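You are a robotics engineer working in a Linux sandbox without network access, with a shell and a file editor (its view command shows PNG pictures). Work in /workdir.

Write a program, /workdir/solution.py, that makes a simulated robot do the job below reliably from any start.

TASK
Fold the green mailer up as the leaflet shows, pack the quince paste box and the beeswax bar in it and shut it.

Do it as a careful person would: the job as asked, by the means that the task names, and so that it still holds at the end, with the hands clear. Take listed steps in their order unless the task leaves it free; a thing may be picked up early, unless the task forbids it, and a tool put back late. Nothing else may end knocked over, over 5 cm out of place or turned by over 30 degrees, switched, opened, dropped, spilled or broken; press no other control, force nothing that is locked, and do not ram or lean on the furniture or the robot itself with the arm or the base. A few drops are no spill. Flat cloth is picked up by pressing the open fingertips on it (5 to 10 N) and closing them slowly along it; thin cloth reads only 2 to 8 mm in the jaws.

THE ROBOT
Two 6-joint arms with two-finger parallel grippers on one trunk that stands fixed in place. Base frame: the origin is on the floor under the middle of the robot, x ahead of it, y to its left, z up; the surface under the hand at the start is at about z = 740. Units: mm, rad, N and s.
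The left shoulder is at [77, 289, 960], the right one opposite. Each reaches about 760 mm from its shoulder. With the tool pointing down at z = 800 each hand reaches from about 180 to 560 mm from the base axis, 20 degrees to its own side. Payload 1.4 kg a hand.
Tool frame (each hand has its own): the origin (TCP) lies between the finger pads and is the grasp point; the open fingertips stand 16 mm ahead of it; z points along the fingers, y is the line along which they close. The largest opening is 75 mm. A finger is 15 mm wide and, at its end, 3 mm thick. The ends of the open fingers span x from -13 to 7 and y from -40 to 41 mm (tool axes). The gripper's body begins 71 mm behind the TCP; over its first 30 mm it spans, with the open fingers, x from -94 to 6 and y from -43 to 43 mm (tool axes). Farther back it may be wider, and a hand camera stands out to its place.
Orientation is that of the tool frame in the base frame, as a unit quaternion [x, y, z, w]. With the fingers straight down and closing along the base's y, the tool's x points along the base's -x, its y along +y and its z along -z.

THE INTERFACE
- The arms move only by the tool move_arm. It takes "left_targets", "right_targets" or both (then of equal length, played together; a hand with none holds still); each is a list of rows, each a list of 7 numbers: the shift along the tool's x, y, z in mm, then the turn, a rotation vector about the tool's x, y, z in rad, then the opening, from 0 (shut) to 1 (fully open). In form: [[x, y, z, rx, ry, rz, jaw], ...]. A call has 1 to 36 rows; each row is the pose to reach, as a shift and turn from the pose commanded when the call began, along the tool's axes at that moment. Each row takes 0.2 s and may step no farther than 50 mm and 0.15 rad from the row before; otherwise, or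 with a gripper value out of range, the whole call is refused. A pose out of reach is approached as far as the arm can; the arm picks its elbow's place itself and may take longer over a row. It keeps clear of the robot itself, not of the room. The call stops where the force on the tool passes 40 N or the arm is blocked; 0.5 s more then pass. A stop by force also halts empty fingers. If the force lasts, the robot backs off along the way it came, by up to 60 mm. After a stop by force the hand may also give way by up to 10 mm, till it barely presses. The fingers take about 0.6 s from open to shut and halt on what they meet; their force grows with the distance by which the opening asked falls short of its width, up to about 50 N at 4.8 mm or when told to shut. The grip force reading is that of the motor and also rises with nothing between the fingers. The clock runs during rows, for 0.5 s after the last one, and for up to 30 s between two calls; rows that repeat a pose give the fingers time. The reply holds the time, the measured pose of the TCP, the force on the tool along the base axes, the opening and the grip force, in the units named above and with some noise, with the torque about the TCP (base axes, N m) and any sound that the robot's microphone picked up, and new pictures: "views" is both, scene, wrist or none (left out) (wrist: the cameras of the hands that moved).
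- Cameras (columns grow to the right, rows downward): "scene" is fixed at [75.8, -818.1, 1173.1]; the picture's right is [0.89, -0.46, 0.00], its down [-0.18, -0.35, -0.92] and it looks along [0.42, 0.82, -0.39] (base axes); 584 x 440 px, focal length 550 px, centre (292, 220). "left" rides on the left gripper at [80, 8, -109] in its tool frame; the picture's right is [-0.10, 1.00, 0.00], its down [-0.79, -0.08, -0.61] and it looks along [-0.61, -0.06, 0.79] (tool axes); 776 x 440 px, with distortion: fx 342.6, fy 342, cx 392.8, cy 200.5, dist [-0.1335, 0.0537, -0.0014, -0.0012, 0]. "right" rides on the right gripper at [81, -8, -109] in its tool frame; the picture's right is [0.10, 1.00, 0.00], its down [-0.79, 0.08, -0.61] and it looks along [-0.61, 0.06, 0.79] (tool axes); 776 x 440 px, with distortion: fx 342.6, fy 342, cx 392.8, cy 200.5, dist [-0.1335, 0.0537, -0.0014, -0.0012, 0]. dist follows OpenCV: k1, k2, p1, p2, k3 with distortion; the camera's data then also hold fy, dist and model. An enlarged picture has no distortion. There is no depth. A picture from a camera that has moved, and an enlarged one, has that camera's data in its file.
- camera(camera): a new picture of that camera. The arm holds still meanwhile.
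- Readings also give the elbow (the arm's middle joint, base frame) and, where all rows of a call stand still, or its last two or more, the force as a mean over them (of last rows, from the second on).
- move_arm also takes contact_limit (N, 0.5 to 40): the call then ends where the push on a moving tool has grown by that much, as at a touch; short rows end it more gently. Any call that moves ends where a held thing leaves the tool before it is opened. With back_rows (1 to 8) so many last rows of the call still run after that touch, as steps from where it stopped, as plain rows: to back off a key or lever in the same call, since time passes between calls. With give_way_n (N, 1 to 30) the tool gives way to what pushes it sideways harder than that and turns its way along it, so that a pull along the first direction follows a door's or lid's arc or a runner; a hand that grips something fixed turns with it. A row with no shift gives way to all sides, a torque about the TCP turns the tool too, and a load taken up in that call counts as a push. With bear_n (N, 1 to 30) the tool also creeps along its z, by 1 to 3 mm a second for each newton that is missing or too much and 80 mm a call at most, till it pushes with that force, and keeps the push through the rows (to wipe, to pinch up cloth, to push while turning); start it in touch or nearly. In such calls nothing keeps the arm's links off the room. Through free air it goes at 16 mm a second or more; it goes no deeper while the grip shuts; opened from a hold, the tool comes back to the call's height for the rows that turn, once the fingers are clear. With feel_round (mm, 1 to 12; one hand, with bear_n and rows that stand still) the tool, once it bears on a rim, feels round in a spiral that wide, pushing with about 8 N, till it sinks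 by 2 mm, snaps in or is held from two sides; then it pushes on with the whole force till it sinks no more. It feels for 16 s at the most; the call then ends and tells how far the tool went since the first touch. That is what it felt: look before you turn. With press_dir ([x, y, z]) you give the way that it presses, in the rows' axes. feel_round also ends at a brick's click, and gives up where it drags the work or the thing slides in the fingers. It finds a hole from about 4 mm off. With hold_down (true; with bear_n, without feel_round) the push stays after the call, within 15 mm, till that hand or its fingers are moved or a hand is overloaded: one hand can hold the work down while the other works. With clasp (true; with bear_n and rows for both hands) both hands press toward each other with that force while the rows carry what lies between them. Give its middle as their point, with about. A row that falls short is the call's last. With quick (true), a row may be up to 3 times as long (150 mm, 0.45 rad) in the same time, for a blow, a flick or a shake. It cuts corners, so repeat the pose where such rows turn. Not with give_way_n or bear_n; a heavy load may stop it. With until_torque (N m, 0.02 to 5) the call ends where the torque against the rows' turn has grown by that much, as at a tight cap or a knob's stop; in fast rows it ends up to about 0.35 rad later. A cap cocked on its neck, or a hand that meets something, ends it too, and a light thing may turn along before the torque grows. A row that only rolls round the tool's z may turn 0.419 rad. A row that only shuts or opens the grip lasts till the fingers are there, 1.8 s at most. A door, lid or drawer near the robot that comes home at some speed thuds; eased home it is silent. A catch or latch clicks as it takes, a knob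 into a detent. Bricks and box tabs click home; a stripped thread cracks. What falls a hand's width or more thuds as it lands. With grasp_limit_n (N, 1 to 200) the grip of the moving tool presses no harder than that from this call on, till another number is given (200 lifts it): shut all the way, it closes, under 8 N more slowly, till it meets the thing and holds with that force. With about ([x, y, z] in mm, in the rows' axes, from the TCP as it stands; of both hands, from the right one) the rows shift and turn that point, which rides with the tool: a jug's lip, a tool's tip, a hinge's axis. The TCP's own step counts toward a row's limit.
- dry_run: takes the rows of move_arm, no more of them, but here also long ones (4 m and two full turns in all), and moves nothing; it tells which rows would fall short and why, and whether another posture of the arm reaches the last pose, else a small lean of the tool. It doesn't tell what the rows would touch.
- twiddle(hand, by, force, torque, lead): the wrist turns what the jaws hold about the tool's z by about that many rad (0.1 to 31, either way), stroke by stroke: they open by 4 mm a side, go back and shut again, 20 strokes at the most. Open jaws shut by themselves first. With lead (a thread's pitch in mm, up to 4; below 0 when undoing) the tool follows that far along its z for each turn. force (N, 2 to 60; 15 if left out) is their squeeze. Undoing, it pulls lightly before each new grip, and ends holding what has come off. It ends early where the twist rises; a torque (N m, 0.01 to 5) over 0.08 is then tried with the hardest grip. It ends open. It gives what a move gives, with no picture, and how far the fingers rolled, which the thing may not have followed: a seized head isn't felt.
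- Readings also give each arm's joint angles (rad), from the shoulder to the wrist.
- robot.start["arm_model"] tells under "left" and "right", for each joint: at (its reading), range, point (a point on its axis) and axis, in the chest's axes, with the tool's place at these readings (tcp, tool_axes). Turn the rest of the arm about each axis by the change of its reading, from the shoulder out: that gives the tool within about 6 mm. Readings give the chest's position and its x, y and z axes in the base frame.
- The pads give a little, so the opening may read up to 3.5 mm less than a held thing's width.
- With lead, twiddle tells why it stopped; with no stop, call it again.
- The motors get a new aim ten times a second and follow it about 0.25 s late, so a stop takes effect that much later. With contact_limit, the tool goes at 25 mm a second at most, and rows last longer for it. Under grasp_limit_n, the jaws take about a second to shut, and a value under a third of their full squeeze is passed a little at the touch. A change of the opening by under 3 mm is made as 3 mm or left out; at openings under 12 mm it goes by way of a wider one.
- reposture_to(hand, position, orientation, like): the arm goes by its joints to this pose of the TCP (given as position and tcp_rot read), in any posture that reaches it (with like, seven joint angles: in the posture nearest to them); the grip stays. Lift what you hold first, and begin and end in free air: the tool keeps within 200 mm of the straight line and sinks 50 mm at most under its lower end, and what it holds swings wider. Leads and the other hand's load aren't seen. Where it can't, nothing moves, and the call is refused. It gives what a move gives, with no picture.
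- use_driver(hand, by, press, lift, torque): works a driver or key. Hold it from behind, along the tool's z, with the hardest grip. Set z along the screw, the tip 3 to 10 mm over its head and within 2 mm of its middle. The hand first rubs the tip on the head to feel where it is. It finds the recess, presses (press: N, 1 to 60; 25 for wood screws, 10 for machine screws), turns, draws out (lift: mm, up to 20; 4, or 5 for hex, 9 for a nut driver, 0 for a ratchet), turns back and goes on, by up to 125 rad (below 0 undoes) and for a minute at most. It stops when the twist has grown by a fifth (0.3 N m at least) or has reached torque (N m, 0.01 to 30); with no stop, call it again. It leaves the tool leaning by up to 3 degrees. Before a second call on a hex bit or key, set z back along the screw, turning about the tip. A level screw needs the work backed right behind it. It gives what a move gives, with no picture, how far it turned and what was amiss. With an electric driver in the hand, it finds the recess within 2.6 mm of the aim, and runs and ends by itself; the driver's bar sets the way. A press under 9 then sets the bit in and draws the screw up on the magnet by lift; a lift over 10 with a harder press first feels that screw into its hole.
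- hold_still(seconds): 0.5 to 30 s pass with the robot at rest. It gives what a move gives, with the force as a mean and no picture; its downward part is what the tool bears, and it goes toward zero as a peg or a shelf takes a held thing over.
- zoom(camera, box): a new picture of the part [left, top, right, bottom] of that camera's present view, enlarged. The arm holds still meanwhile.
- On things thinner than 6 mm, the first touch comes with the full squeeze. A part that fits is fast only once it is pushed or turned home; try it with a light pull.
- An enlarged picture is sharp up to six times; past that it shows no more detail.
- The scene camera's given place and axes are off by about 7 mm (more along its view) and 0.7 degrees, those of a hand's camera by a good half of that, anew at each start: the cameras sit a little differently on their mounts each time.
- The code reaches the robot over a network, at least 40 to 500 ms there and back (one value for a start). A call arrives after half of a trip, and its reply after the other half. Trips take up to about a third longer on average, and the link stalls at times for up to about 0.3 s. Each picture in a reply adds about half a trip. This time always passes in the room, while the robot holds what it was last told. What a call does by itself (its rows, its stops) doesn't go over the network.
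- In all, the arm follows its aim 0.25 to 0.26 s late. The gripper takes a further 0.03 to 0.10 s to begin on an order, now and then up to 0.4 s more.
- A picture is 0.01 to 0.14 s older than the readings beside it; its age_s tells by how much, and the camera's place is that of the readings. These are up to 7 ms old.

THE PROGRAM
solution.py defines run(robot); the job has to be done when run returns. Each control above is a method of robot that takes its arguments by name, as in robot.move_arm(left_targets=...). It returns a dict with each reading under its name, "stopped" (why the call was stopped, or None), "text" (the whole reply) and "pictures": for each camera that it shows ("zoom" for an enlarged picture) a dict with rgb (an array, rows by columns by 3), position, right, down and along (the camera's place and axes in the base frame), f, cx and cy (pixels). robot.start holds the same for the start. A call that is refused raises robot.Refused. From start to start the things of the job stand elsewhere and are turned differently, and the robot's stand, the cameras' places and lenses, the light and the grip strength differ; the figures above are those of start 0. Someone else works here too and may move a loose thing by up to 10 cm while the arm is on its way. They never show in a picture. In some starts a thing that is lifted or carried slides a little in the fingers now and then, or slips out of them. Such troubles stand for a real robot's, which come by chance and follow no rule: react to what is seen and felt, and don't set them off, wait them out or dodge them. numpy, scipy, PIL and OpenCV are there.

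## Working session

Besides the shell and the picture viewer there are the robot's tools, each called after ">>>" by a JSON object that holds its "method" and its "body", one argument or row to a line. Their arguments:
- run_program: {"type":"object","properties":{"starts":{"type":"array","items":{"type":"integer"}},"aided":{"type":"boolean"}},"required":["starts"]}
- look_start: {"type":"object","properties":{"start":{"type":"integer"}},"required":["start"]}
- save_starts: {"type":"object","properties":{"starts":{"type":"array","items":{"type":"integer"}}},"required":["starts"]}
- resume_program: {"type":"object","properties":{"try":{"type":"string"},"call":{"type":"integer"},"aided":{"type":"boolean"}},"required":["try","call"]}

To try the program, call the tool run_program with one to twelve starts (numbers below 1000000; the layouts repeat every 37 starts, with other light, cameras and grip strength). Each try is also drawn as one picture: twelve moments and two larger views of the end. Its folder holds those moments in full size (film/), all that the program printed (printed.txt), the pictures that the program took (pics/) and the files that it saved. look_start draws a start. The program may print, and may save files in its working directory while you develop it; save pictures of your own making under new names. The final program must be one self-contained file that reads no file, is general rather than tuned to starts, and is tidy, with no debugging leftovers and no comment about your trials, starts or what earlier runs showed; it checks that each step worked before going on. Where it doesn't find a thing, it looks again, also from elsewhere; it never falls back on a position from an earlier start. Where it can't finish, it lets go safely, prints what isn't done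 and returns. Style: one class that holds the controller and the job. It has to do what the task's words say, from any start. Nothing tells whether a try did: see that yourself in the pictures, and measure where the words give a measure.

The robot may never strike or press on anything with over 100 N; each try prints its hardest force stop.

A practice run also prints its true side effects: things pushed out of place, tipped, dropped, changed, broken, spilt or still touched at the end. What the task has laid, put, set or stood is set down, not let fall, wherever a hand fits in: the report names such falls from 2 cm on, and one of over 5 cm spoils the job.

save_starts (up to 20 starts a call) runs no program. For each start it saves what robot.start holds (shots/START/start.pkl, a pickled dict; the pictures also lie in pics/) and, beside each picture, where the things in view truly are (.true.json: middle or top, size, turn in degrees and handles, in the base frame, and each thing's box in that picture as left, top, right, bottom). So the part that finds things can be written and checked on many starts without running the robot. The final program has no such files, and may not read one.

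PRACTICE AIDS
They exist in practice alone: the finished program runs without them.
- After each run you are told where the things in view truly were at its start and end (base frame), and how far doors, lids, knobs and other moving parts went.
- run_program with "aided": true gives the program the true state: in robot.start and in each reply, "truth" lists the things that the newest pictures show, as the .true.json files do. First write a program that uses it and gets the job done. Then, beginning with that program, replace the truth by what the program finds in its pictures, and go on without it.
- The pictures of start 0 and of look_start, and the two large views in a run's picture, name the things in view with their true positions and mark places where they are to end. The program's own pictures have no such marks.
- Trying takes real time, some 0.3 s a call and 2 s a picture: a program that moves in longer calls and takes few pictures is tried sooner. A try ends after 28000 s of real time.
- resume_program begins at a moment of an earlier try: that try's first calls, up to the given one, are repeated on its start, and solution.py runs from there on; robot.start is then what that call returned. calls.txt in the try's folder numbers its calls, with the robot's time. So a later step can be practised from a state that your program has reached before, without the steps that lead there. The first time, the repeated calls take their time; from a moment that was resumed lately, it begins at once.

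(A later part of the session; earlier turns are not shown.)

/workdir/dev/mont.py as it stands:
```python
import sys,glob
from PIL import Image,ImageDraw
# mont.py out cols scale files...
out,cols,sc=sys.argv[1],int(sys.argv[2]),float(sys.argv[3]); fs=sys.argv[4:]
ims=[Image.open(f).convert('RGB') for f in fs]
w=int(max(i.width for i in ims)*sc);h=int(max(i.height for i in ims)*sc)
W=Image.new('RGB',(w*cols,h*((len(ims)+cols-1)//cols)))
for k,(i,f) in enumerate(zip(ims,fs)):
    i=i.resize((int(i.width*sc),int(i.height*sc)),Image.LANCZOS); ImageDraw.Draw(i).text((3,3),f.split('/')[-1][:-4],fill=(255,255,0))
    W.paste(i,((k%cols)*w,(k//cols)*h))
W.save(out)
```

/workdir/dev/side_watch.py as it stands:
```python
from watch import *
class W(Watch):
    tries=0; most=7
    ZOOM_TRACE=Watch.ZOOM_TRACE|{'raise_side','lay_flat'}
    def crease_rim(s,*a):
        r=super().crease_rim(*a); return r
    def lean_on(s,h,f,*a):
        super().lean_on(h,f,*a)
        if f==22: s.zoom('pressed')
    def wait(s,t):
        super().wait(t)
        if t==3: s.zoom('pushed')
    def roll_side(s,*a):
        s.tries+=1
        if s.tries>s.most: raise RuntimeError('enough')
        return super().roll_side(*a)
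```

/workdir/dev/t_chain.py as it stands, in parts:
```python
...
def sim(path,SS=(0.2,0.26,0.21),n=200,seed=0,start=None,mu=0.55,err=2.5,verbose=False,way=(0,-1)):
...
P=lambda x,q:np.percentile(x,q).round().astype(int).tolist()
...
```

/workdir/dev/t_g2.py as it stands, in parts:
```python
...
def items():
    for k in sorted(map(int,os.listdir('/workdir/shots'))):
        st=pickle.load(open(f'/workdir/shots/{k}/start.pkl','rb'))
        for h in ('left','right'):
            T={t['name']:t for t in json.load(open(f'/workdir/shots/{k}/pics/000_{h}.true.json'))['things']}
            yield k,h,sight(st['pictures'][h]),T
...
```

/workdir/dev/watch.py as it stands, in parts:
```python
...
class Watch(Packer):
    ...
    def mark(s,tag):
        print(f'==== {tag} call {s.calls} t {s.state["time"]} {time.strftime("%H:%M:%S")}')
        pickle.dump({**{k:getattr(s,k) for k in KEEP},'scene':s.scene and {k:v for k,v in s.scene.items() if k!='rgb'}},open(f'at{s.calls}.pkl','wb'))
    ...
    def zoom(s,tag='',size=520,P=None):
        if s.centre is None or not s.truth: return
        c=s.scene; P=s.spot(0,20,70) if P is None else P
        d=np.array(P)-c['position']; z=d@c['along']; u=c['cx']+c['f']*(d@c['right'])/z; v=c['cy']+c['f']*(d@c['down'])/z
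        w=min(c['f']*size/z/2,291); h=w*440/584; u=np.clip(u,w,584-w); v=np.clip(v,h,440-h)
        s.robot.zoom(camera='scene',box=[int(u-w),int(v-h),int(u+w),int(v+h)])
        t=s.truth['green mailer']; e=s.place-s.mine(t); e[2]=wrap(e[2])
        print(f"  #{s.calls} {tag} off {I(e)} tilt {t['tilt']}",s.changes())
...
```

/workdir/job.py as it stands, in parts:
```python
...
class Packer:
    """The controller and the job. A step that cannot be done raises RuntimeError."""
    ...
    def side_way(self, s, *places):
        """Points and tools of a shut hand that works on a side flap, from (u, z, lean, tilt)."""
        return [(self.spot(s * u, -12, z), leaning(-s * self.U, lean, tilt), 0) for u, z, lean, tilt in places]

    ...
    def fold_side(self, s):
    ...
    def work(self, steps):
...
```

```bash
cd /workdir; sed -n 1290,1580p job.py
```

```text
            self.stay([hand], 5, bear_n=force, hold_down=True)
        return self.leave_ridge(s, hand)

    def lock_side(self, s, hand, holder, clicks):
        """Roll the inner wall over; tells whether the side wall bears a push and there have been more clicks."""
        for attempt in range(3):
            if self.roll_side(s, hand, holder) and self.clicks > clicks:
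                self.angles.update({("outer", s): 90, ("rim", s): 93, ("inner", s): 86})
                return True
            if not (self.side_look(s) and self.at_home(2.5)):
                break
        return False

    def fold_side(self, s):
        clicks = self.clicks
        for attempt in range(5):
            hand, holder = self.steady(s, 26)
            creased = self.angles.get(("outer", s), 0) > 75
            if not creased:
                if self.angles.get(("outer", s), 0) > 25:
                    self.lay_flat(s, hand, holder)
                if s < 0:
                    self.square_walls(s, hand, holder)
                creased = self.raise_side(s, hand, holder) and self.crease_rim(s, hand, holder)
            locked = creased and self.lock_side(s, hand, holder, clicks)
            self.withdraw(holder, 85)
            self.survey(("outer", s), *[("inner", s)] * (not locked))
            if locked and self.angles["outer", s] > 75:
                self.angles["outer", s] = 90
                return
        raise RuntimeError("a side wall does not lock")

    def fold_sides(self):
        for s in (-1, 1):
            self.fold_side(s)
        self.angles.update(front=90, back=90)
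        self.loose = ("lid",)

    # ------------------------------------------------------------ packing

    def contains(self, name, views):
        """Whether these views show a good's colour inside the mailer."""
        for view in views:
            for pixels in patches(view, name)[0]:
                u, v, _ = self.local(np.insert(cast(view, pixels, CARD + GOODS[name][2]), 2, 0, axis=1)).T
                if ((np.abs(u) < 88) & (np.abs(v) < 57)).sum() > 200:
                    return True
        return False

    def seat(self, hand, name, view):
        """How a held good sits: how far its middle is ahead of the fingertips and under them, and how it is pitched."""
        tip, level = self.tip(hand), self.pose(hand)[1] @ spin(Y, PACKING_TILT)
        return fit_good(view, name, patches(view, name)[1], lambda x: (tip + level @ (-x[0], 0, x[1]), level @ spin(Y, x[2])),
                        [np.array([6, 0, pitch]) for pitch in (-20, 0, 20)], (8, 5, 10))[0]

    def carry_in(self, hand, name, u, leeway):
        """Carry a good over the side wall and down to the base, or back to the table if it has slid in the fingers."""
        def held_at(u, v, z):
            return self.spot(u, v, z), leaning(self.U, 0, PACKING_TILT), 0

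        beside = -220 * SIDE[hand]
        self.move({hand: [tip_at(*held_at(beside, -10, 24))]}, step=30)
        for station in (beside, u):
            if self.holds(hand, name):
                self.trace(hand, [held_at(station, -8, 122)], limit=10, step=25)
            if not self.holds(hand, name):
                return
            views = {h: self.view(h) for h in HANDS}
            self.recognise(list(views.values()))
            ahead, under, pitch = self.seat(hand, name, views[hand])
            low = under + 0.7 * abs(pitch) + 26
            if under > 9 * leeway or abs(pitch) > 10 * leeway:
                self.move({hand: [tip_at(*held_at(beside, -10, z)) for z in (122, low)]}, step=25)
                return
        for z in (115, 85, 55, low):
            if self.holds(hand, name):
                self.trace(hand, [held_at(u, 3 - ahead, z)], limit=10, step=25)

    def pack(self, name, u):
        """Set a good down in the mailer, at this distance from its middle."""
        point, yaw = self.parked[name]
        for attempt in range(7):
            hand, *_ = self.take(name, point, yaw, (PACKING_TILT,))
            self.carry_in(hand, name, u, 1 + attempt / 4)
            self.set_down(hand, name)
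            self.travel({hand: tip_at(self.spot(u, -35, 105), leaning(self.U, 0, 12), OPEN)}, 100)
            views = [self.view(hand)] + self.survey()
            if self.contains(name, views):
                return
            point, yaw = self.find_good(name, views)
            if (np.abs(self.local(point)[:2]) < (80, 50)).all():
                return
        raise RuntimeError(f"the {name} does not get into the mailer")

    def pack_goods(self):
        for name, u in zip(GOODS, (-30, 30)):
            self.bring_home()
            self.pack(name, u)

    # ------------------------------------------------------------ the lid

    def on_lid(self, lid, u, along, inside):
        """A point by the lid's angle, its distance along the lid from the hinge, and its distance off the inner face."""
        return self.spot(u, 59 - along * sin(lid) - inside * cos(lid), 66.5 + along * cos(lid) - inside * sin(lid))

    def on_tuck(self, lid, tuck, u, reach):
        """A point on the tuck flap's outside."""
        return self.on_lid(lid, u, 114.5 + reach * cos(tuck) + 2.2 * sin(tuck), reach * sin(tuck) - 2.2 * cos(tuck))

    def wing_tool(self, s, lid):
        """A tool that comes in over a wing from the side, its pads parallel to the lid."""
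        up = Z * cos(lid) - self.V * sin(lid)
        return frame(-s * self.U * cos(38) - up * sin(38), up)

    def bend_tuck(self):
        """Sweep the tuck flap round with the left hand, while the right one holds the lid."""
        self.anchor["right"] = self.tip("right")
        _, v, z = self.local(self.anchor["right"])
        lid, path = np.degrees(np.arctan2(59 - v, z - 66.5)), []
        for tuck in (-35, 0, 14, 26, 38, 55, 78, 95, 108, 108):
            tool = leaning(self.U, 22, np.interp(tuck, (48, 133), (12, 40)))
            path.append((self.on_tuck(lid, tuck, -15, 47) + tool[:, 0] * 7 * np.clip((tuck - 78) / 20, -1, 1), tool, 0))
        self.travel({"left": tip_at(*path[0])}, 270)
        self.trace("left", path[1:], "right", limit=32)
        self.move({"left": [tip_at(*path[5])] + [tip_at(path[3][0] + Z * 30 - self.U * u, path[3][1]) for u in (0, 150)]})

    def crease_tuck(self):
        """Pinch the lid through its flat wing, tip it forward to have the tuck flap bent, and stand it up again."""
        def grip(lid, jaw=0.0, back=0.0):
            tool = self.wing_tool(1, lid)
            return self.on_lid(lid, 58, 78, 0) - tool[:, 2] * back, tool, jaw

        for attempt in range(4):
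            self.angles["tuck"] = 0
            self.survey("lid", "tuck")
            self.bring_home()
            if self.angles["tuck"] > 38:
                return
            self.travel({"right": tip_at(*grip(self.angles["lid"], 60, 125))}, 200)
            self.trace("right", [grip(self.angles["lid"], 60, back) for back in (50, 0)])
            self.move({"right": [(None, None, 0)]})
            if self.opening("right") > 1:
                self.trace("right", [grip(10), grip(22)], limit=10)
                self.stay(["right"], 5, bear_n=6)
                self.angles["lid"] = 22
                self.side_look(-1)
                self.bend_tuck()
                self.trace("right", [grip(8), grip(-8)], limit=10)
                self.angles["lid"] = 0
            self.release("right", 50, 125)
        raise RuntimeError("the tuck flap does not take a crease")

    def fold_wing(self, s, hand, holder, tipped):
        """Sweep a wing round and pinch it against the lid for a moment; tells whether both were between the fingers.

        The push tips the lid forward, so the finger's way is laid out for a lid that gives as far as `tipped`."""
        lid = self.angles["lid"]
        tool = self.wing_tool(s, lid)
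        path = [(self.on_lid(lid + part * (tipped - lid), s * (87 + 38 * cos(a) + 2 * sin(a)),
                             np.interp(a, (70, 125), (47 - tipped / 4, 56)), 38 * sin(a) - 4 * cos(a)), tool, jaw)
                for a, part, jaw in ((-35, 0, 0), (5, 0.5, 12), (27, 1, 36), (48, 1, 50), (70, 0.75, 60),
                                     (95, 0.25, 64), (125, 0, 50), (145, 0, 38))]
        self.travel({hand: tip_at(self.on_lid(lid, 190 * s, 60, -36), tool)}, 160)
        self.trace(hand, path, holder, self.V, limit=20)
        self.follow(holder)
        self.move({hand: [tip_at(self.on_lid(lid, 56 * s, 56, 1.5), tool)] * 4})
        self.wait(0.8)
        pinched = self.opening(hand) > 4.2
        self.move({hand: [(self.pose(hand)[0], None, 20)] * 3})
        self.sync(hand)
        self.trace(hand, [(self.on_lid(lid, u * s, 62, inside), tool, jaw)
                          for u, inside, jaw in ((62, 24, 34), (85, 36, 46), (150, 36, 46))], holder, self.V, limit=10)
        self.sync(hand)
        return pinched

    def fold_wings(self):
        for s in (-1, 1):
            hand, holder = HANDS[::-s]
            for tipped in (19, 30, 8, 38, 22):
                pinched = self.pinch_front(holder)
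                if pinched:
                    self.lean_on(holder, 14, -Z)
                    self.side_look(s)
                    pinched = self.fold_wing(s, hand, holder, tipped)
                if pinched:
                    self.angles["wing", s] = 95
                self.release(holder, 50, 60)
                self.survey()
                self.bring_home()
                if pinched:
                    break
            else:
                raise RuntimeError("a wing of the lid does not fold")

    def astride(self, tilt):
        """A tool whose fingers stand before and behind the lid's front edge."""
        return spin(self.U, tilt) @ tilted(self.U, 25)

    def reopen(self):
        """Push on the tuck flap's edge till a half-shut lid stands up again, which also bends the flap anew."""
        tool = leaning(self.U, 22, 18)
        edges = [self.on_tuck(self.angles["lid"], self.angles["tuck"], -15, reach) for reach in (85, 58)]
        edges += [self.on_tuck(lid, tuck, -15, 58) for lid, tuck in ((46, 78), (30, 98), (10, 102), (-12, 102))]
        path = [(edge + tool @ (17.7, 0, 13.8), tool, 0) for edge in edges]
        self.travel({"left": tip_at(*path[0])}, 160)
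        self.trace("left", path[1:], "right", limit=22)
        self.wait(3)
        self.move({"left": [tip_at(path[-1][0] - self.V * 70 - self.U * u + Z * 10, tool) for u in (0, 150)]}, step=15)
        self.angles.update(lid=5, tuck=55)

    def tuck_in(self, farther):
        """With the right hand on a side wall, curl the tuck flap back, lead it down behind the front wall and press."""
        self.move({"right": [tip_at(self.spot(u, -5, z), leaning(-self.U, 66, 18)) for u, z in ((170, 105), (105, 90), (93, 76))]})
        self.stay(["right"], 4, bear_n=5)
        self.lean_on("right", 18, -Z)
        self.side_look(-1, "lid", "tuck")
        if self.angles["lid"] > 35:
            self.reopen()
            self.side_look(-1, "lid", "tuck")
        lid, tuck = self.angles["lid"], self.angles["tuck"]
        steps = [(lid, tuck - 22, 14 - lid / 5, 75)]
        steps += [step for step in ((8, 55, 10, 75), (26, 60, 5, 75), (40, 70, 3, 75)) if step[0] >= min(lid, 40)]
        steps += [(44, 88, 3, 68), (45, 102, 6, 60)] + [(45, 110 + farther, 9, 54)] * 2
        path = [(self.on_tuck(lid, tuck, 10, 40), self.astride(tilt), jaw) for lid, tuck, tilt, jaw in steps]
        self.travel({"left": tip_at(path[0][0] + Z * 15, *path[0][1:], self.V)}, self.height_of("tuck", 0, 297) + 40)
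        self.trace("left", path[:-4], "right", self.V, limit=22)
        self.trace("left", path[-4:], "right", self.V, limit=32)
        for v, z, tilt, facing, limit in ((farther - 47, 95, 13, 1, 14), (farther - 50, 82, 15, 1, 16),
                                          (-52, 72, 16, 1, 16), (-8, 87, 8, -1, 5), (-28, 89, 0, -1, 8)):
            self.trace("left", [(self.spot(10, v, z), self.astride(tilt), 54)], "right", facing * self.V, limit, 12)
        self.stay(["right"], 8, bear_n=3)
        position = self.pose("right")[0]
        self.move({"right": [(position + Z * 12,), (position + Z * 50 + self.U * 90,)]})
        self.sync("right")
        self.stay(["left"], 10, bear_n=8)

    def shut(self):
        """Shut the lid, hold it till its crease has set, and see that it stays."""
        for attempt in range(5):
            if self.angles["lid"] < 68:
                self.tuck_in(3 * attempt)
            else:
                self.land("left", self.spot(0, -32, self.height_of("lid", 0, 215) + 5), tilted(self.U, 15), height=130)
            self.stay(["left"], 10, bear_n=16)
            self.wait(12 + 4 * attempt)
            self.unload("left")
            self.wait(6)
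            self.angles.update(lid=90, tuck=88)
            self.survey("lid", "tuck")
            if self.angles["lid"] > 82:
                return
        raise RuntimeError("the lid does not stay shut")

    # ------------------------------------------------------------ the job

    def let_go(self):
        """Open the fingers of both hands a little and take the hands clear."""
        for hand in HANDS:
            self.sync(hand)
            self.move({hand: [(None, None, min(OPEN, self.opening(hand) + 15))] * 2}, grasp_limit_n=200)
            self.withdraw(hand, 90)
        self.rest(*HANDS, height=200)

    def steps(self):
        return [("clear a place for the mailer", self.prepare), ("fold the front wall", self.fold_front),
                ("fold the back wall", self.fold_back), ("turn the mailer", self.face_robot),
                ("fold the ears", self.fold_ears), ("fold the side walls", self.fold_sides),
                ("pack the goods", self.pack_goods), ("crease the tuck flap", self.crease_tuck),
                ("fold the wings", self.fold_wings), ("shut the lid", self.shut)]

    def work(self, steps):
        for number, (_, step) in enumerate(steps):
            try:
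                step()
            except (RuntimeError, self.robot.Refused) as trouble:
                self.let_go()
                print(f"Stopped, as {trouble}. Not done: {', '.join(what for what, _ in steps[number:])}.")
                return
        self.rest(*HANDS)
        print("The mailer is folded, packed and shut.")


def run(robot):
    packer = Packer(robot)
    packer.work(packer.steps())
```

```bash
cd /workdir; ls runs | tail -8; ls runs/090_start34; cut -c1-220 runs/090_start34/log.txt | tail -80
```

```text
087_start32
087_start33
087_start34
087_start35
087_start36
088_start32
088_start34
090_start34
at370.pkl
at379.pkl
at402.pkl
at423.pkl
calls.txt
film
film.png
log.txt
look01.pkl
look02.pkl
look03.pkl
look04.pkl
pics
printed.txt
solution.py
==== fold_side 1 call 370 t 613.1 07:48:20
==== steady 1 26 call 370 t 613.1 07:48:20
  look01 r+l [0.82] [437, 13, -88] err [0, 0, 0] front=88(88) back=89(88) lid=-4(-3) | Lr=93 Lfe=90 Rfe=87 Lo=90 Li=86 Lbe=90 Rbe=86 front=88 lid=-3 back=88
  lean l [-52, -15, 0] lag [0, 2, -6] F [-5, -6, 26] open 0.0
==== raise_side 1 right left call 379 t 627.0 07:48:37
  pry r [199, -16, 5] lag [-35, 2, 0] F [13, 2, 7] open 60.5
  look02 r [0.85] [442, 12, -87] err [1, -2, 0] front=88(89) back=88(88) lid=-1(-3) Ro=2(2) Ri=20(7) | Ri=7 Rr=11 Ro=2
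  scoop r [213, -12, 0] lag [-2, -1, 0] F [6, 3, 4] open 0.0
    at [188, -12, 64] err [2, 0, 1] lag [-2, 0, 3] F [3, 4, -2] holder [-54, -16, 0] [-4, -4, 26]
    at [155, -12, 93] err [0, 0, 0] lag [-2, 0, 3] F [2, 4, -2] holder [-54, -16, 0] [-4, -3, 26]
    at [198, -11, 65] err [-2, 0, 3] lag [0, -1, 0] F [-1, -1, 2] holder [-53, -16, 0] [-5, -5, 25]
    at [172, -12, 36] err [1, 0, 2] lag [-1, -1, -1] F [1, -1, 2] holder [-53, -16, 0] [-3, -4, 26]
    at [146, -12, 32] err [1, 0, -1] lag [-2, -1, 0] F [4, 1, 0] holder [-54, -16, 0] [-4, -4, 26]
    at [125, -12, 47] err [0, 0, -4] lag [-1, -1, 3] F [3, 4, -4] holder [-54, -16, 0] [-4, -4, 26]
    at [99, -11, 62] err [-1, 0, 4] lag [-1, -1, 0] F [2, 3, -2] holder [-53, -16, 0] [-4, -4, 26]
  #399 traced off [1, -2, 0] tilt 0 Rfe=89 Ro=88 Rbe=89
  raise_side r [81, 3, 77] lag [-8, -15, -1] F [11, -1, 6] open 0.0
  #402 raise_side off [-9, -11, -6] tilt 0 Ri=10 Rr=38 Rfe=97 Ro=91 Rbe=98
==== crease_rim 1 right left call 402 t 666.5 07:49:37
  lean r [71, -3, 66] lag [2, -9, -7] F [8, 1, 19] open 0.0
  #406 pressed off [-9, -11, -6] tilt 0 Ri=8 Rr=91 Rfe=93 Rbe=94
    at [45, -9, 79] err [0, -1, -1] lag [-1, 1, -3] F [-2, 0, 2]
    at [46, -7, 56] err [0, 1, 1] lag [-1, 0, -5] F [0, 0, 2]
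    at [54, -7, 40] err [0, 1, 0] lag [-1, -1, -6] F [-4, -3, 4]
    at [63, -7, 31] err [0, 1, 0] lag [-1, -2, -6] F [-3, -1, 2]
  #414 pushed off [-5, -8, -6] tilt 0 Ri=48 Rr=99
  crease_rim l [-54, -14, 3] lag [0, 0, -1] F [-1, 0, 3] open 0.0
  lean l [-54, -14, 1] lag [1, 1, -4] F [-5, -5, 18] open 0.0
  leave_ridge r [74, -7, 68] lag [2, -10, -2] F [1, 5, 8] open 0.0
  look03 r [0.74] [451, 25, -81] err [0, 2, 0] front=87(89) back=95(88) lid=-12(-2) Ro=54(52) Ri=26(26) | Ri=26 Rr=58 Rfe=88 Ro=52 Rbe=90
==== roll_side 1 right left call 423 t 698.1 07:50:32
    at [133, -11, 76] err [0, -1, -2] lag [-1, 1, 2] F [1, 4, -2] holder [-46, -15, 1] [-4, -3, 19]
    at [106, -10, 84] err [1, 0, -1] lag [-2, 1, 3] F [1, 3, -2] holder [-46, -15, 1] [-3, -4, 19]
    at [76, -6, 84] err [0, 3, 1] lag [-2, -2, 2] F [1, 3, 0] holder [-47, -14, 1] [-5, -3, 18]
    at [59, -11, 78] err [1, -2, 2] lag [-3, -1, 1] F [1, -1, 3] holder [-47, -14, 1] [-4, -2, 19]
    at [53, -10, 66] err [0, -1, 0] lag [-3, 1, 0] F [2, -3, 3] holder [-47, -14, 1] [-4, -4, 20]
    at [55, -9, 45] err [-2, 0, -2] lag [-1, 0, 3] F [0, 4, 0] holder [-47, -14, 1] [-5, -3, 18]
    at [64, -8, 32] err [-2, 1, 2] lag [1, -1, 1] F [-1, 4, 0] holder [-47, -14, 1] [-4, -3, 19]
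    at [73, -7, 25] err [-2, 1, 3] lag [4, -3, -2] F [1, -3, 3] holder [-47, -14, 1] [-3, -2, 18]
  #433 traced off [-3, 0, -2] tilt 0 Ri=58 Rr=98 Rfe=90 Ro=89
  roll_side r [93, -8, 23] lag [4, -2, -1] F [4, 3, 8] open 10.0
  !! 436 717.7 ['heard: click, click']
  roll_side r [85, -10, 69] lag [0, 0, -2] F [0, -4, 6] open 0.0
  roll_side r [83, -10, 67] lag [2, 0, -4] F [6, -3, 10] open 0.0
  roll_side r [82, -11, 65] lag [3, 1, -7] F [9, -3, 18] open 0.0
  leave_ridge r [83, -10, 67] lag [2, 0, -2] F [5, 2, 8] open 0.0
  look04 l+r [0.9] [457, 25, -79] err [2, 0, 1] front=87(89) back=91(89) lid=-5(-3) Ro=90(90) | Ri=86 Rr=93
The mailer is folded, packed and shut.
  #451 end off [2, 0, 1] tilt 0 
```

```bash
cd /workdir; ls runs/090_start34/pics | tail -20; sed -n 385,425p runs/090_start34/calls.txt | cut -c1-260; cat dev/watch.py | head -150
```

```text
435_right.json
435_right.png
449_zoom.json
449_zoom.png
452_zoom.json
452_zoom.png
456_zoom.json
456_zoom.png
465_zoom.json
465_zoom.png
474_right.json
474_right.png
484_zoom.json
484_zoom.png
500_left.json
500_left.png
501_right.json
501_right.png
503_zoom.json
503_zoom.png
385 641.1 s move_arm
386 641.4 s camera
387 644.9 s move_arm
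388 646.0 s move_arm
389 647.8 s move_arm
390 651.0 s move_arm
391 652.6 s move_arm
392 653.9 s move_arm
393 655.3 s move_arm
394 656.7 s move_arm
395 658.1 s move_arm
396 659.3 s move_arm
397 660.5 s move_arm
398 661.7 s move_arm
399 662.0 s zoom
400 665.0 s move_arm
401 666.5 s move_arm
402 666.9 s zoom
403 668.4 s move_arm
404 669.8 s move_arm
405 671.3 s move_arm
406 671.5 s zoom
407 673.3 s move_arm
408 675.1 s move_arm
409 676.3 s move_arm
410 677.5 s move_arm
411 678.5 s move_arm
412 679.5 s move_arm
413 683.3 s hold_still
414 683.6 s zoom
415 685.8 s move_arm
416 687.6 s move_arm
417 689.0 s move_arm
418 690.5 s move_arm
419 691.9 s move_arm
420 694.3 s move_arm
421 696.3 s move_arm
422 698.1 s move_arm
423 698.4 s camera
424 701.0 s move_arm
425 702.4 s move_arm
import sys,os,time,pickle,traceback,numpy as np
sys.path.insert(0,'/workdir')
import job
from job import *
np.set_printoptions(precision=1,suppress=True,linewidth=170)
I=lambda x: np.round(x).astype(int).tolist()
N={'front wall':'front','back wall':'back','lid':'lid','tuck flap':'tuck'}
for w,sg in (('left',-1),('right',1)):
    for a,b in (('front ear','front ear'),('back ear','back ear'),('lid wing','wing'),('outer wall','outer'),('wall top','rim'),('inner wall','inner')): N[w+' '+a]=(b,sg)
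def nm(n): return n if isinstance(n,str) else 'LR'[n[1]>0]+{'front ear':'fe','back ear':'be','wing':'w','outer':'o','rim':'r','inner':'i'}[n[0]]
KEEP='flaws mount aim jaw pressing anchor clicks place home centre axes U V angles loose parked gauge'.split()
class Watch(Packer):
    gauge=(0,np.zeros(3)); count=0; scene=None; rescue=False; last={}; quiet=False
    def __init__(s,robot,resume=None):
        sys.stdout=open('log.txt','w',buffering=1); s.truth={}; s.calls=0
        class R:
            Refused=robot.Refused
            def __getattr__(_,k):
                f=getattr(robot,k)
                if not callable(f): return f
                def g(**kw):
                    s.calls+=1
                    try: r=f(**kw)
                    except robot.Refused as e: print('  !! REFUSED',str(e)[:200]); raise
                    s.absorb(r)
                    if k=='move_arm':
                        ex=[l[:150] for l in r['text'].split('\n') if l and not l.startswith(('left_','right_','time','chest','left joints allow','right joints allow','stops so far')) and 'changed by as much' not in l]
                        if ex: print('  !!',s.calls,r['time'],ex)
                    return r
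                return g
        r=R(); st=robot.start; s.absorb(st)
        if resume:
            d=pickle.load(open(f'/workdir/runs/{resume[0]}/at{resume[1]}.pkl','rb')); s.calls=resume[1]
            r.start={**r.hold_still(seconds=0.5)}
        super().__init__(r)
        if resume: s.__dict__.update(d)
        s.scene=s.scene or st.get('pictures',{}).get('scene')
    def absorb(s,r):
        for t in r.get('truth',[]) or []: s.truth[t['name'].replace('green mailer ','')]=t
    def mark(s,tag):
        print(f'==== {tag} call {s.calls} t {s.state["time"]} {time.strftime("%H:%M:%S")}')
        pickle.dump({**{k:getattr(s,k) for k in KEEP},'scene':s.scene and {k:v for k,v in s.scene.items() if k!='rgb'}},open(f'at{s.calls}.pkl','wb'))
    def mine(s,t): return np.r_[(spin(Z,s.gauge[0])@np.array(t['centre'])+s.gauge[1])[:2],t['yaw']+s.gauge[0]]
    def true_angles(s): return {N[k]:t['now'] for k,t in s.truth.items() if k in N}
    def fit_arms(s,shots):
        r=super().fit_arms(shots); print('calib',np.round(r,2).tolist(),s.mount,s.flaws,s.place)
        if s.truth:
            t=s.truth['green mailer']; d=wrap(s.place[2]-t['yaw']); s.gauge=(d,s.centre-spin(Z,d)@np.array(t['centre'])); print('gauge',s.gauge)
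        return r
    def snap(s,h):
        v=super().snap(h); v['raw']={k:x for k,x in v.items() if k not in('green','excess','wood')}; return v
    def changes(s):
        a=s.true_angles(); d={nm(k):round(v) for k,v in a.items() if abs(v-s.last.get(k,0))>=1.5}; s.last={**s.last,**{k:v for k,v in a.items() if nm(k) in d}}
        return ' '.join(f'{k}={v}' for k,v in d.items())
    def recognise(s,views,*doubted):
        before=s.place,dict(s.angles); fits=[]; f0=job.fit_mailer
        job.fit_mailer=lambda *a: fits.append(f0(*a)) or fits[-1]
        ok=super().recognise(views,*doubted); job.fit_mailer=f0; s.count+=1
        d=dict(views=[v['raw'] for v in views],flaws=s.flaws,mount=s.mount,before=before,doubted=doubted,after=(s.place,dict(s.angles)),tag=sys._getframe(2).f_code.co_name)
        line=f"  look{s.count:02d} {'+'.join(v['hand'][0] for v in views)} {[round(float(f[0]),2) for f in fits]} {I(s.place)}"
        if s.truth:
            T,A=s.mine(s.truth['green mailer']),s.true_angles(); d.update(truth=T,angles=A); e=s.place-T; e[2]=wrap(e[2])
            line+=f' err {I(e)} '+' '.join(f"{nm(k)}={s.angles.get(k,0):.0f}({A.get(k,0):.0f})" for k in fits[0][2])+' | '+s.changes()
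            if np.linalg.norm(e[:2])>10 or abs(e[2])>4 or not ok: line+='  ** BAD'
        else: line+=' '+' '.join(f"{nm(k)}={s.angles.get(k,0):.0f}" for k in fits[0][2])
        print(line); pickle.dump(d,open('look%02d.pkl'%s.count,'wb'))
        return ok
    def zoom(s,tag='',size=520,P=None):
        if s.centre is None or not s.truth: return
        c=s.scene; P=s.spot(0,20,70) if P is None else P
        d=np.array(P)-c['position']; z=d@c['along']; u=c['cx']+c['f']*(d@c['right'])/z; v=c['cy']+c['f']*(d@c['down'])/z
        w=min(c['f']*size/z/2,291); h=w*440/584; u=np.clip(u,w,584-w); v=np.clip(v,h,440-h)
        s.robot.zoom(camera='scene',box=[int(u-w),int(v-h),int(u+w),int(v+h)])
        t=s.truth['green mailer']; e=s.place-s.mine(t); e[2]=wrap(e[2])
        print(f"  #{s.calls} {tag} off {I(e)} tilt {t['tilt']}",s.changes())
    def show(s,tag,h,facing=None):
        if s.centre is None: return
        a=s.local(s.tip(h,facing,True)); m=s.local(s.tip(h,facing))
        print(' ',tag,h[0],I(m),'lag',I(a-m),'F',I(np.array(s.state[h+'_contact_force'])@s.axes),'open',s.opening(h))
    def trace(s,hand,path,holder=None,facing=None,*a,**k):
        for p in path:
            super().trace(hand,[p],holder,facing,*a,**k)
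            drift=(s.tip(holder)-s.anchor[holder])*(1,1,0) if holder else 0
            m=s.local(s.tip(hand,facing)); F=lambda h:I(np.array(s.state[h+'_contact_force'])@s.axes)
            print('    at',I(m),'err',I(m-s.local(p[0]+drift)),'lag',I(s.local(s.tip(hand,facing,True))-m),'F',F(hand),*(('holder',I(s.local(s.tip(holder))),F(holder)) if holder else ()))
        if s.ZOOM_TRACE & {sys._getframe(1).f_code.co_name}: s.zoom('traced')
    ZOOM_TRACE={'push_front','fold_back','roll_side','fold_wing','tuck_in'}
    def move(s,ways,*a,**k):
        r=super().move(ways,*a,**k); who=sys._getframe(1).f_code.co_name
        if who in('stay','shift'): who=sys._getframe(2).f_code.co_name
        for h,w in ways.items():
            if 'bear_n' in k and who not in('lean_on','<genexpr>') and who!='land' or len(w[-1])>2 and w[-1][2]==0 and 0.9<s.opening(h)<60 and who not in('travel','trace'): s.show(who,h)
        return r
    def lean_on(s,h,*a):
        super().lean_on(h,*a); s.show('lean',h)
    def take(s,name,*a):
        r=super().take(name,*a); print('  took',name,r[0],r[1],'truth',s.mine(s.truth[name]) if name in s.truth else '',s.opening(r[0])); return r
    def seat(s,h,name,v):
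        r=super().seat(h,name,v); t=s.truth.get(name); print('  seat',r,*((s.local(np.r_[s.mine(t)[:2],t['centre'][2]])-s.local(s.tip(h)),t['tilt']) if t else ())); return r
    def travel(s,goals,height):
        c=s.calls; super().travel(goals,height)
        off={h:(round(np.linalg.norm(s.aim[h][0]-g[0])),round(np.degrees(Rotation.from_matrix(s.aim[h][1].T@g[1]).magnitude()))) for h,g in goals.items()}
        if s.calls>c+1 or any(a>15 or b>6 for a,b in off.values()): print('  !! travel',sys._getframe(1).f_code.co_name,s.calls-c,off)
    def contains(s,name,views):
        r=super().contains(name,views); t=s.truth.get(name)
        print('  contains',r,*((s.local(np.r_[s.mine(t)[:2],t['centre'][2]]),t['tilt'],t['yaw']) if t else ())); return r
def _wrap(name,zoom):
    def f(s,*a,**k):
        s.mark(name+' '+' '.join(str(x) for x in a if isinstance(x,(int,str))))
        r=getattr(Packer,name)(s,*a,**k)
        if zoom: s.zoom(name)
        return r
    setattr(Watch,name,f)
for n in 'prepare park lay_out drag fold_front fold_back face_robot swing_home fold_ears steady fold_ear stand_up fold_sides fold_side crease_rim roll_side pack_goods pack fold_wings crease_tuck bend_tuck shut draw carry_in'.split(): _wrap(n,False)
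for n in 'raise_side fold_wing tuck_in'.split(): _wrap(n,True)
def go(robot,resume=None,first=None,last=None):
    j=Watch(robot,resume); steps=j.steps(); names=[getattr(f,'__name__') for _,f in Packer.steps(Packer.__new__(Packer))]
    j.work(steps[names.index(first) if first else 0:names.index(last)+1 if last else None]); j.zoom('end')
    return j
```

```bash
cd /workdir; python3 dev/mont.py pics/m.png 2 1.0 runs/090_start34/pics/{449,452,456,465}_zoom.png
```

```text
(no output)
```

View /workdir/pics/m.png

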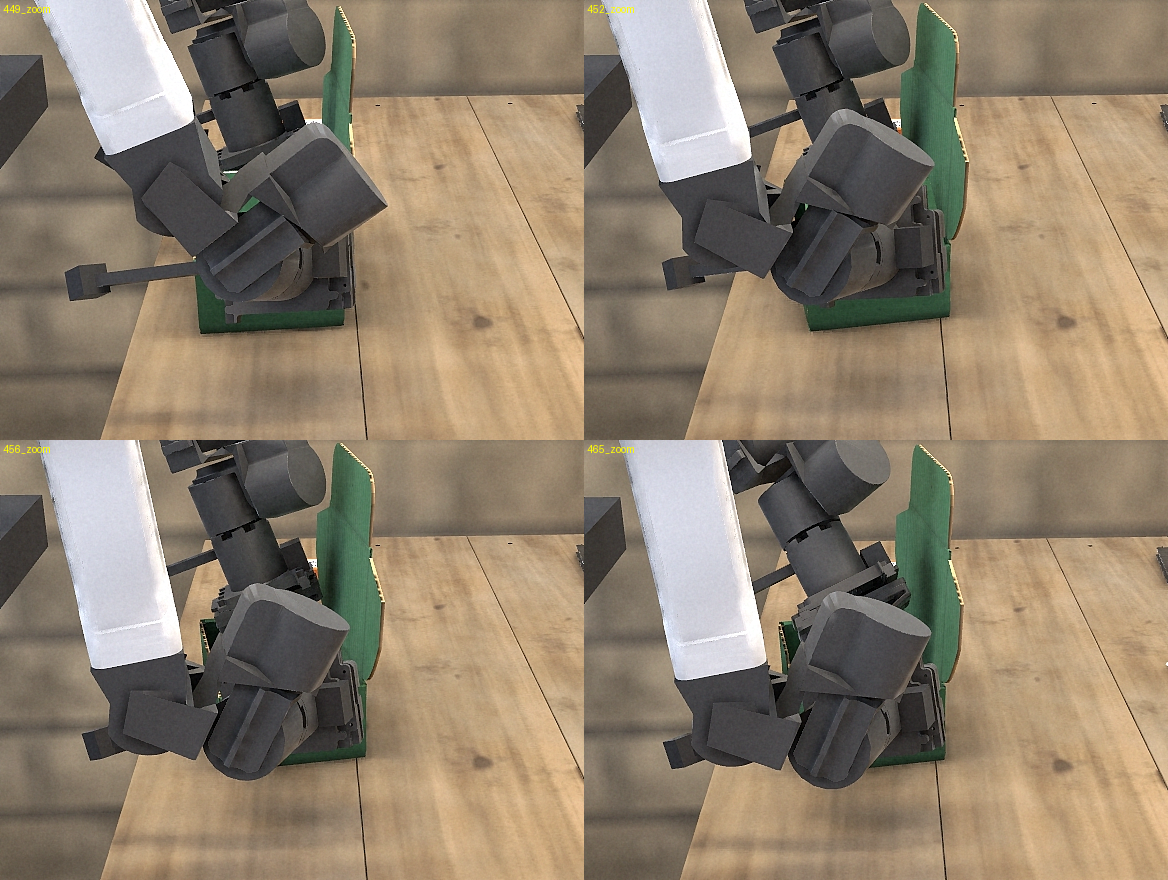

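```bash
cd /workdir; cat dev/t_chain.py; ls dev/chain* 2>/dev/null; cat dev/chain.py 2>/dev/null
```

```text
"""2-D quasi-static model of the side flap and a closed finger. path: (u, z, lean, lag limit)."""
import numpy as np
from numpy import radians as R
def sim(path,SS=(0.2,0.26,0.21),n=200,seed=0,start=None,mu=0.55,err=2.5,verbose=False,way=(0,-1)):
    g=np.random.default_rng(seed); I=np.arange(n)
    S=np.array(SS)*1000*g.uniform(0.72,1.28,(n,3))/90**.27
    env=lambda t: S*np.where(t>15,np.maximum(t,15)**.27,15**.27*t/15)
    restf=lambda m: np.interp(m,(15,28,49,60,160),(0,9,23,35,93))
    mx=np.interp(np.tile(start if start is not None else (0,3,17),(n,1)),(0,9,23,35,93),(15,28,49,60,160)); th=restf(mx)
    L=np.array([65.1,6.9,62]); off=g.normal(0,err,(n,2))*(1,0.7); dl=g.normal(0,1.5,n)
    tip=np.tile(path[0][:2],(n,1))+off*(1,0); aim=tip.copy(); lean=path[0][2]; slip=np.zeros((4,n)); last=np.full((4,n),np.nan); out=[]
    K=np.array([.42,.8])
    for p in list(path[1:])+[5,22]:
        a0,l0=aim.copy(),lean; N=1500
        if not np.isscalar(p):
            lag=1.1*(aim-tip); lag*=np.minimum(1,p[3]/np.maximum(np.linalg.norm(lag,axis=1),1))[:,None]; a1=np.array(p[:2])+off*(1,p[1]>10)+lag
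        for i in range(N):
            if not np.isscalar(p): f=min(1,i/N*1.25); aim=a0+(a1-a0)*f; lean=l0+(p[2]-l0)*f
            else: aim=aim+0.004*(p+K[1]*(aim-tip)[:,1])[:,None]*np.array(way if p==5 else (0,-1))
            c=R(np.cumsum(th,1)); d=np.stack([np.cos(c),np.sin(c)],-1); J=np.concatenate([np.zeros((n,1,2)),np.cumsum(d*L[:,None],1)],1)+(98.2,1.5)
            ax=np.stack([np.sin(R(lean+dl)),np.cos(R(lean+dl))],1); up=np.stack([-ax[:,1],ax[:,0]],1); c0=tip+ax*2.5
            t=np.clip(((c0[:,None]-J[:,:3])*d).sum(2),0,L); q=J[:,:3]+d*t[...,None]; dist=np.linalg.norm(c0[:,None]-q,axis=2); j=dist.argmin(1)
            nrm=(c0-q[I,j])/dist[I,j][:,None]
            C=[(q[I,j],j,-nrm,np.maximum(0,4.5-dist[I,j]),np.stack([-nrm[:,1],nrm[:,0]],1),np.r_[0,65.1,72][j]+t[I,j])]
            for k in (1,2,3):
                a,b=((J[:,k]-tip)*ax).sum(1),((J[:,k]-tip)*up).sum(1); sg=np.sign(b)[:,None]
                w=np.interp(a,(0,23,45,78),(2.9,6.7,14.9,31))+1.5; sl=R(np.interp(a,(22,24,44,46),(9.4,20.4,20.4,26)))[:,None]
                C.append((J[:,k],np.full(n,k-1),sg*up*np.cos(sl)-ax*np.sin(sl),np.maximum(0,w-abs(b))*(a>2.5),-(ax*np.cos(sl)+sg*up*np.sin(sl)),a))
            T=np.zeros((n,3)); Ft=np.zeros((n,2))
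            for m,(pt,jj,nn,pen,tg,s) in enumerate(C):
                fn=8*pen; slip[m]=np.clip(slip[m]+np.nan_to_num(s-last[m]),-mu*fn/6,mu*fn/6); last[m]=s
                F=nn*fn[:,None]+tg*(6*slip[m])[:,None]; r=pt[:,None]-J[:,:3]; Ft+=F
                T+=(r[...,0]*F[:,None,1]-r[...,1]*F[:,None,0])*(np.arange(3)<=jj[:,None])
            mx=np.maximum(mx,th); rest=restf(mx); M=np.maximum(env(mx)*(th-rest)/(mx-rest),-.35*env(mx))
            th=th+np.clip((T-M)*np.array([6e-4,12e-4,12e-4]),-.12,.12); th[:,0]=np.clip(th[:,0],0,90); th[:,1]=np.minimum(th[:,1],98)
            tip=tip+0.04*(K*(aim-tip)-Ft); tip[:,1]=np.maximum(tip[:,1],0.5)
        out.append((th.copy(),tip-off,Ft.copy()))
        if verbose: print(np.round(p),'outer',P(th[:,0],(0,5,50)),'rim',P(th[:,1],(5,50,95)),'inner',P(th[:,2],(5,50,95)),'tip',P(tip[:,0]-off[:,0],(5,50,95)),P(tip[:,1]-off[:,1],(5,50,95)),'Fu',P(-Ft[:,0],(50,95)))
    return out
P=lambda x,q:np.percentile(x,q).round().astype(int).tolist()
ra=lambda *ra:[(98+r*np.cos(R(a)),1+r*np.sin(R(a)),l,20) for r,a,l in ra]
pre=[(246,1,45,0),(212,1,45,0),(212,42,45,0)]
old=pre+ra((105,35,45),(105,55,45),(105,75,45))+[(102,100,56,20),(90,93,66,20),(85,84,72,20),(85,76,72,20)]
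if __name__=='__main__':
    for SS in ((0.2,0.26,0.21),(0.2,0.22,0.17)):
        out=sim(old,SS,verbose=True); print('bad',(out[-1][0][:,0]<78).mean())
```

```bash
cd /workdir; sed -i 's/def sim(path,SS=(0.2,0.26,0.21),n=200,seed=0,start=None,mu=0.55,err=2.5,verbose=False,way=(0,-1)):/def sim(path,SS=(0.2,0.26,0.21),n=200,seed=0,start=None,mu=0.55,err=2.5,verbose=False,way=(0,-1),ku=.42):/; s/K=np.array(\[.42,.8\])/K=np.array([ku,.8])/' dev/t_chain.py
cat > /tmp/c2.py <<'E'
import sys; sys.path.insert(0,'/workdir/dev')
from t_chain import *
base=pre+[(186,63,50,20),(155,93,55,20),(200,62,58,20),(171,34,60,20),(145,33,60,20),(125,51,62,20),(100,58,64,20)]
alts={'cur':[(88,68,66,0),(77,85,68,0),(73,81,72,0)],
      'b':[(95,66,66,0),(90,78,68,0),(80,85,68,0),(74,82,72,0)],
      'c':[(97,66,66,0),(93,80,68,0),(84,86,68,0),(76,82,72,0)]}
ku=float(sys.argv[1])
for k,a in alts.items():
    for SS in ((0.2,0.22,0.17),):
        out=sim(base+a,SS,ku=ku,n=150)
        Fm=np.max([-o[2][:,0] for o in out[8:-2]],0)
        print(ku,k,SS,'bad',(out[-1][0][:,0]<78).mean().round(3),'Fmax',P(Fm,(50,95)),'per step',[P(-o[2][:,0],(50,))[0] for o in out[8:]],'rim',P(out[-1][0][:,1],(5,50)),'tip u',P(out[-1][1][:,0],(5,50,95)),flush=True)
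E
(python3 /tmp/c2.py 0.45 & python3 /tmp/c2.py 1.3; wait)
```

```text
0.45 cur (0.2, 0.22, 0.17) bad 0.0 Fmax [6, 7] per step [4, 5, 5, 5, 5, 1] rim [33, 63] tip u [73, 75, 79]
1.3 cur (0.2, 0.22, 0.17) bad 0.027 Fmax [14, 35] per step [4, 14, 5, 6, 5, 2] rim [3, 52] tip u [73, 74, 99]
0.45 b (0.2, 0.22, 0.17) bad 0.0 Fmax [5, 7] per step [4, 3, 3, 4, 5, 5, 1] rim [34, 63] tip u [74, 76, 81]
1.3 b (0.2, 0.22, 0.17) bad 0.027 Fmax [7, 16] per step [4, 6, 6, 5, 5, 4, 1] rim [22, 62] tip u [74, 75, 76]
1.3 c (0.2, 0.22, 0.17) bad 0.0 Fmax [6, 10] per step [4, 4, 3, 4, 6, 4, 1] rim [27, 62] tip u [76, 77, 78]
0.45 c (0.2, 0.22, 0.17) bad 0.0 Fmax [5, 7] per step [4, 3, 3, 3, 5, 4, 1] rim [32, 63] tip u [75, 78, 82]
```

```bash
cd /workdir; diff dev/job_087.py job.py; grep -n "====\|look\|pressed\|pushed" runs/088_start34/log.txt | tail -40 | cut -c1-200
```

```text
1200a1201,1215
>     def side_way(self, s, *places):
>         """Points and tools of a shut hand that works on a side flap, from (u, z, lean, tilt)."""
>         return [(self.spot(s * u, -12, z), leaning(-s * self.U, lean, tilt), 0) for u, z, lean, tilt in places]
> 
>     def lay_flat(self, s, hand, holder):
>         """Hook a side flap that stands half bent, draw it outward and press it flat again."""
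>         path = self.side_way(s, (62, 135, 14, 18), (62, 70, 14, 18), (100, 70, 5, 18), (130, 62, -15, 15),
>                              (165, 48, -25, 12), (195, 28, -25, 12), (214, 8, -20, 12))
>         self.travel({hand: tip_at(*path[0])}, 135)
>         self.trace(hand, path[1:], holder, limit=20)
>         self.stay([hand], 15, bear_n=8)
>         self.unload(hand, rise=125)
>         self.angles.update({(name, s): 15 for name in ("outer", "rim", "inner")})
>         self.side_look(s, ("outer", s), ("inner", s))
> 
1202c1217,1219
<         """Lift a side flap and lay the fingers across its top; tells whether they rest on it."""
---
>         """Lift a side flap, push its outer wall upright and lay the fingers across its top; tells whether they rest on it.
> 
>         The fingers cross the top with an inward strain, or else the outer wall would spring back under them."""
1213,1217c1230,1234
<         path = [(self.spot(s * (98 + 105 * cos(a)), -14, 1 + 105 * sin(a)), leaning(inward, 45, a / 6), 0)
<                 for a in (35, 55, 75)]
<         path += [(self.spot(s * u, -12, z), leaning(inward, lean, 18), 0)
<                  for u, z, lean in ((102, 100, 56), (90, 93, 66), (85, 84, 72), (85, 76, 72))]
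<         self.trace(hand, path, holder, limit=20)
---
>         self.trace(hand, self.side_way(s, (186, 63, 50, 6), (155, 93, 55, 9), (200, 62, 58, 9), (171, 34, 60, 9),
>                                        (145, 33, 60, 9), (125, 51, 62, 12), (100, 58, 64, 15)), holder, limit=20)
>         self.follow(holder)
>         over = self.side_way(s, (88, 68, 66, 18), (77, 85, 68, 18), (73, 81, 72, 18))
>         self.move({hand: [tip_at(*point) for point in over]}, step=4)
1253c1270
<         return stayed and self.angles["outer", s] > 20
---
>         return stayed and self.angles["outer", s] > 35
1290,1293c1307,1314
<             if s < 0 and self.angles.get(("outer", s), 0) < 5:
<                 self.square_walls(s, hand, holder)
<             locked = (self.raise_side(s, hand, holder) and self.crease_rim(s, hand, holder)
<                       and self.lock_side(s, hand, holder, clicks))
---
>             creased = self.angles.get(("outer", s), 0) > 75
>             if not creased:
>                 if self.angles.get(("outer", s), 0) > 25:
>                     self.lay_flat(s, hand, holder)
>                 if s < 0:
>                     self.square_walls(s, hand, holder)
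>                 creased = self.raise_side(s, hand, holder) and self.crease_rim(s, hand, holder)
>             locked = creased and self.lock_side(s, hand, holder, clicks)
84:==== swing_home  call 139 t 235.7 07:05:08
85:  look11 l+r [0.61, 0.61] [430, -3, 0] err [5, -4, 0] front=88(91) back=81(83) lid=-1(-2) | 
95:  look12 l+r [0.78] [425, 10, -88] err [1, 1, 0] front=87(89) back=82(80) lid=-4(-2) | back=80 front=89
96:==== fold_ears  call 158 t 267.8 07:05:52
97:==== steady 1 24 call 158 t 267.8 07:05:52
98:  look13 r+l [0.82] [423, 8, -88] err [0, -1, 0] front=89(89) back=82(80) lid=-4(-2) | 
100:==== fold_ear 1 1 right left call 167 t 282.7 07:06:08
108:==== fold_ear 1 -1 right left call 177 t 299.1 07:06:32
116:  look14 r [0.85] [425, 5, -88] err [2, -2, 0] front=78(79) back=78(75) lid=-6(-2) | Rbe=88 back=75 front=79 Rfe=88
125:==== steady -1 24 call 206 t 347.1 07:07:39
126:  look15 l+r [0.75] [426, 6, -88] err [1, 4, -1] front=79(78) back=74(72) lid=-6(-3) | Rw=-2 Rbe=86 back=72
128:==== fold_ear -1 1 left right call 215 t 360.4 07:07:58
136:==== fold_ear -1 -1 left right call 225 t 377.1 07:08:22
144:  look16 l [0.89] [429, 8, -88] err [2, 4, 0] front=78(78) back=76(74) lid=-6(-3) | Lbe=87 back=74 Lfe=87
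151:==== fold_sides  call 250 t 421.2 07:09:27
152:==== fold_side -1 call 250 t 421.2 07:09:27
153:==== steady -1 26 call 250 t 421.2 07:09:27
154:  look17 l+r [0.79] [430, 12, -87] err [0, 2, 0] front=77(77) back=72(73) lid=-4(-4) | lid=-4 front=77
156:==== stand_up -1 -1 left right call 259 t 434.5 07:09:43
161:==== stand_up -1 1 left right call 266 t 448.5 07:10:02
166:  look18 l [0.83] [433, 16, -86] err [2, 3, 0] front=91(91) back=89(85) lid=-9(-4) | back=85 front=91
167:==== raise_side -1 left right call 275 t 463.9 07:10:27
169:  look19 l [0.87] [436, 15, -87] err [1, 3, 0] front=91(91) back=84(84) lid=-3(-4) Lo=0(0) Li=16(15) | Li=15 back=84
180:==== crease_rim -1 left right call 296 t 500.0 07:11:25
186:  #307 pushed off [2, 3, 0] tilt 0 Li=50 back=85 Lr=95
191:  look20 l [0.73] [437, 10, -88] err [1, -3, -1] front=89(90) back=84(85) lid=-3(-3) Lo=51(51) Li=24(25) | Lbe=87 Lo=51 Lr=55 Lfe=87
193:==== roll_side -1 left right call 318 t 531.7 07:12:16
209:  look21 l [0.74] [437, 16, -88] err [1, 2, -1] front=88(90) back=92(85) lid=-13(-3) | Li=49 Lbe=87 Lo=52 Lr=55 Lfe=87
210:==== roll_side -1 left right call 342 t 569.3 07:13:13
227:  look22 l+r [0.88] [439, 14, -88] err [1, 0, 0] front=87(88) back=90(88) lid=-5(-3) Lo=91(90) | 
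228:==== fold_side 1 call 369 t 610.9 07:14:19
229:==== steady 1 26 call 369 t 610.9 07:14:19
230:  look23 r+l [0.85] [437, 13, -88] err [0, 0, 0] front=88(88) back=89(88) lid=-4(-3) | 
232:==== raise_side 1 right left call 378 t 626.1 07:14:40
234:  look24 r [0.81] [438, 11, -88] err [0, -3, 0] front=89(89) back=88(88) lid=-2(-3) Ro=1(0) Ri=25(19) | Ri=19 Rr=3
245:==== crease_rim 1 right left call 399 t 661.6 07:15:41
251:  #410 pushed off [-1, -3, 0] tilt 1 Ri=35 Ro=68 Rr=77
256:  look25 r [0.79] [440, 12, -88] err [0, -1, 0] front=87(89) back=97(88) lid=-15(-3) Ro=41(40) Ri=25(51) | Ri=51 Ro=40 Rr=47
258:==== roll_side 1 right left call 421 t 693.4 07:16:34
275:  look26 l+r [0.9] [445, 14, -88] err [2, 0, 0] front=87(89) back=90(89) lid=-6(-4) Ro=90(90) | 
```

```bash
cd /workdir; python3 - <<'E'
s=open('job.py').read()
s=s.replace("over = self.side_way(s, (88, 68, 66, 18), (77, 85, 68, 18), (73, 81, 72, 18))","over = self.side_way(s, (96, 66, 66, 18), (92, 79, 68, 18), (83, 86, 68, 18), (76, 82, 72, 18))")
open('job.py','w').write(s)
E
cat > solution.py <<'E'
import sys
sys.path.insert(0,'/workdir/dev')
from side_watch import *
import job_087
class S(W):
    n=0
    def raise_side(s,*a):
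        s.n+=1
        if s.n>3: raise RuntimeError('enough')
        return job_087.Packer.raise_side(s,*a) if s.n==1 else super().raise_side(*a)
    def crease_rim(s,*a):
        r=super().crease_rim(*a); return r and s.n>1
    def lay_flat(s,*a):
        s.mark('lay_flat'); super().lay_flat(*a)
def run(robot):
    j=S(robot,('088_start34',369)); j.work([('side',lambda: j.fold_side(1))]); j.zoom('end')
E
```

```text
(no output)
```

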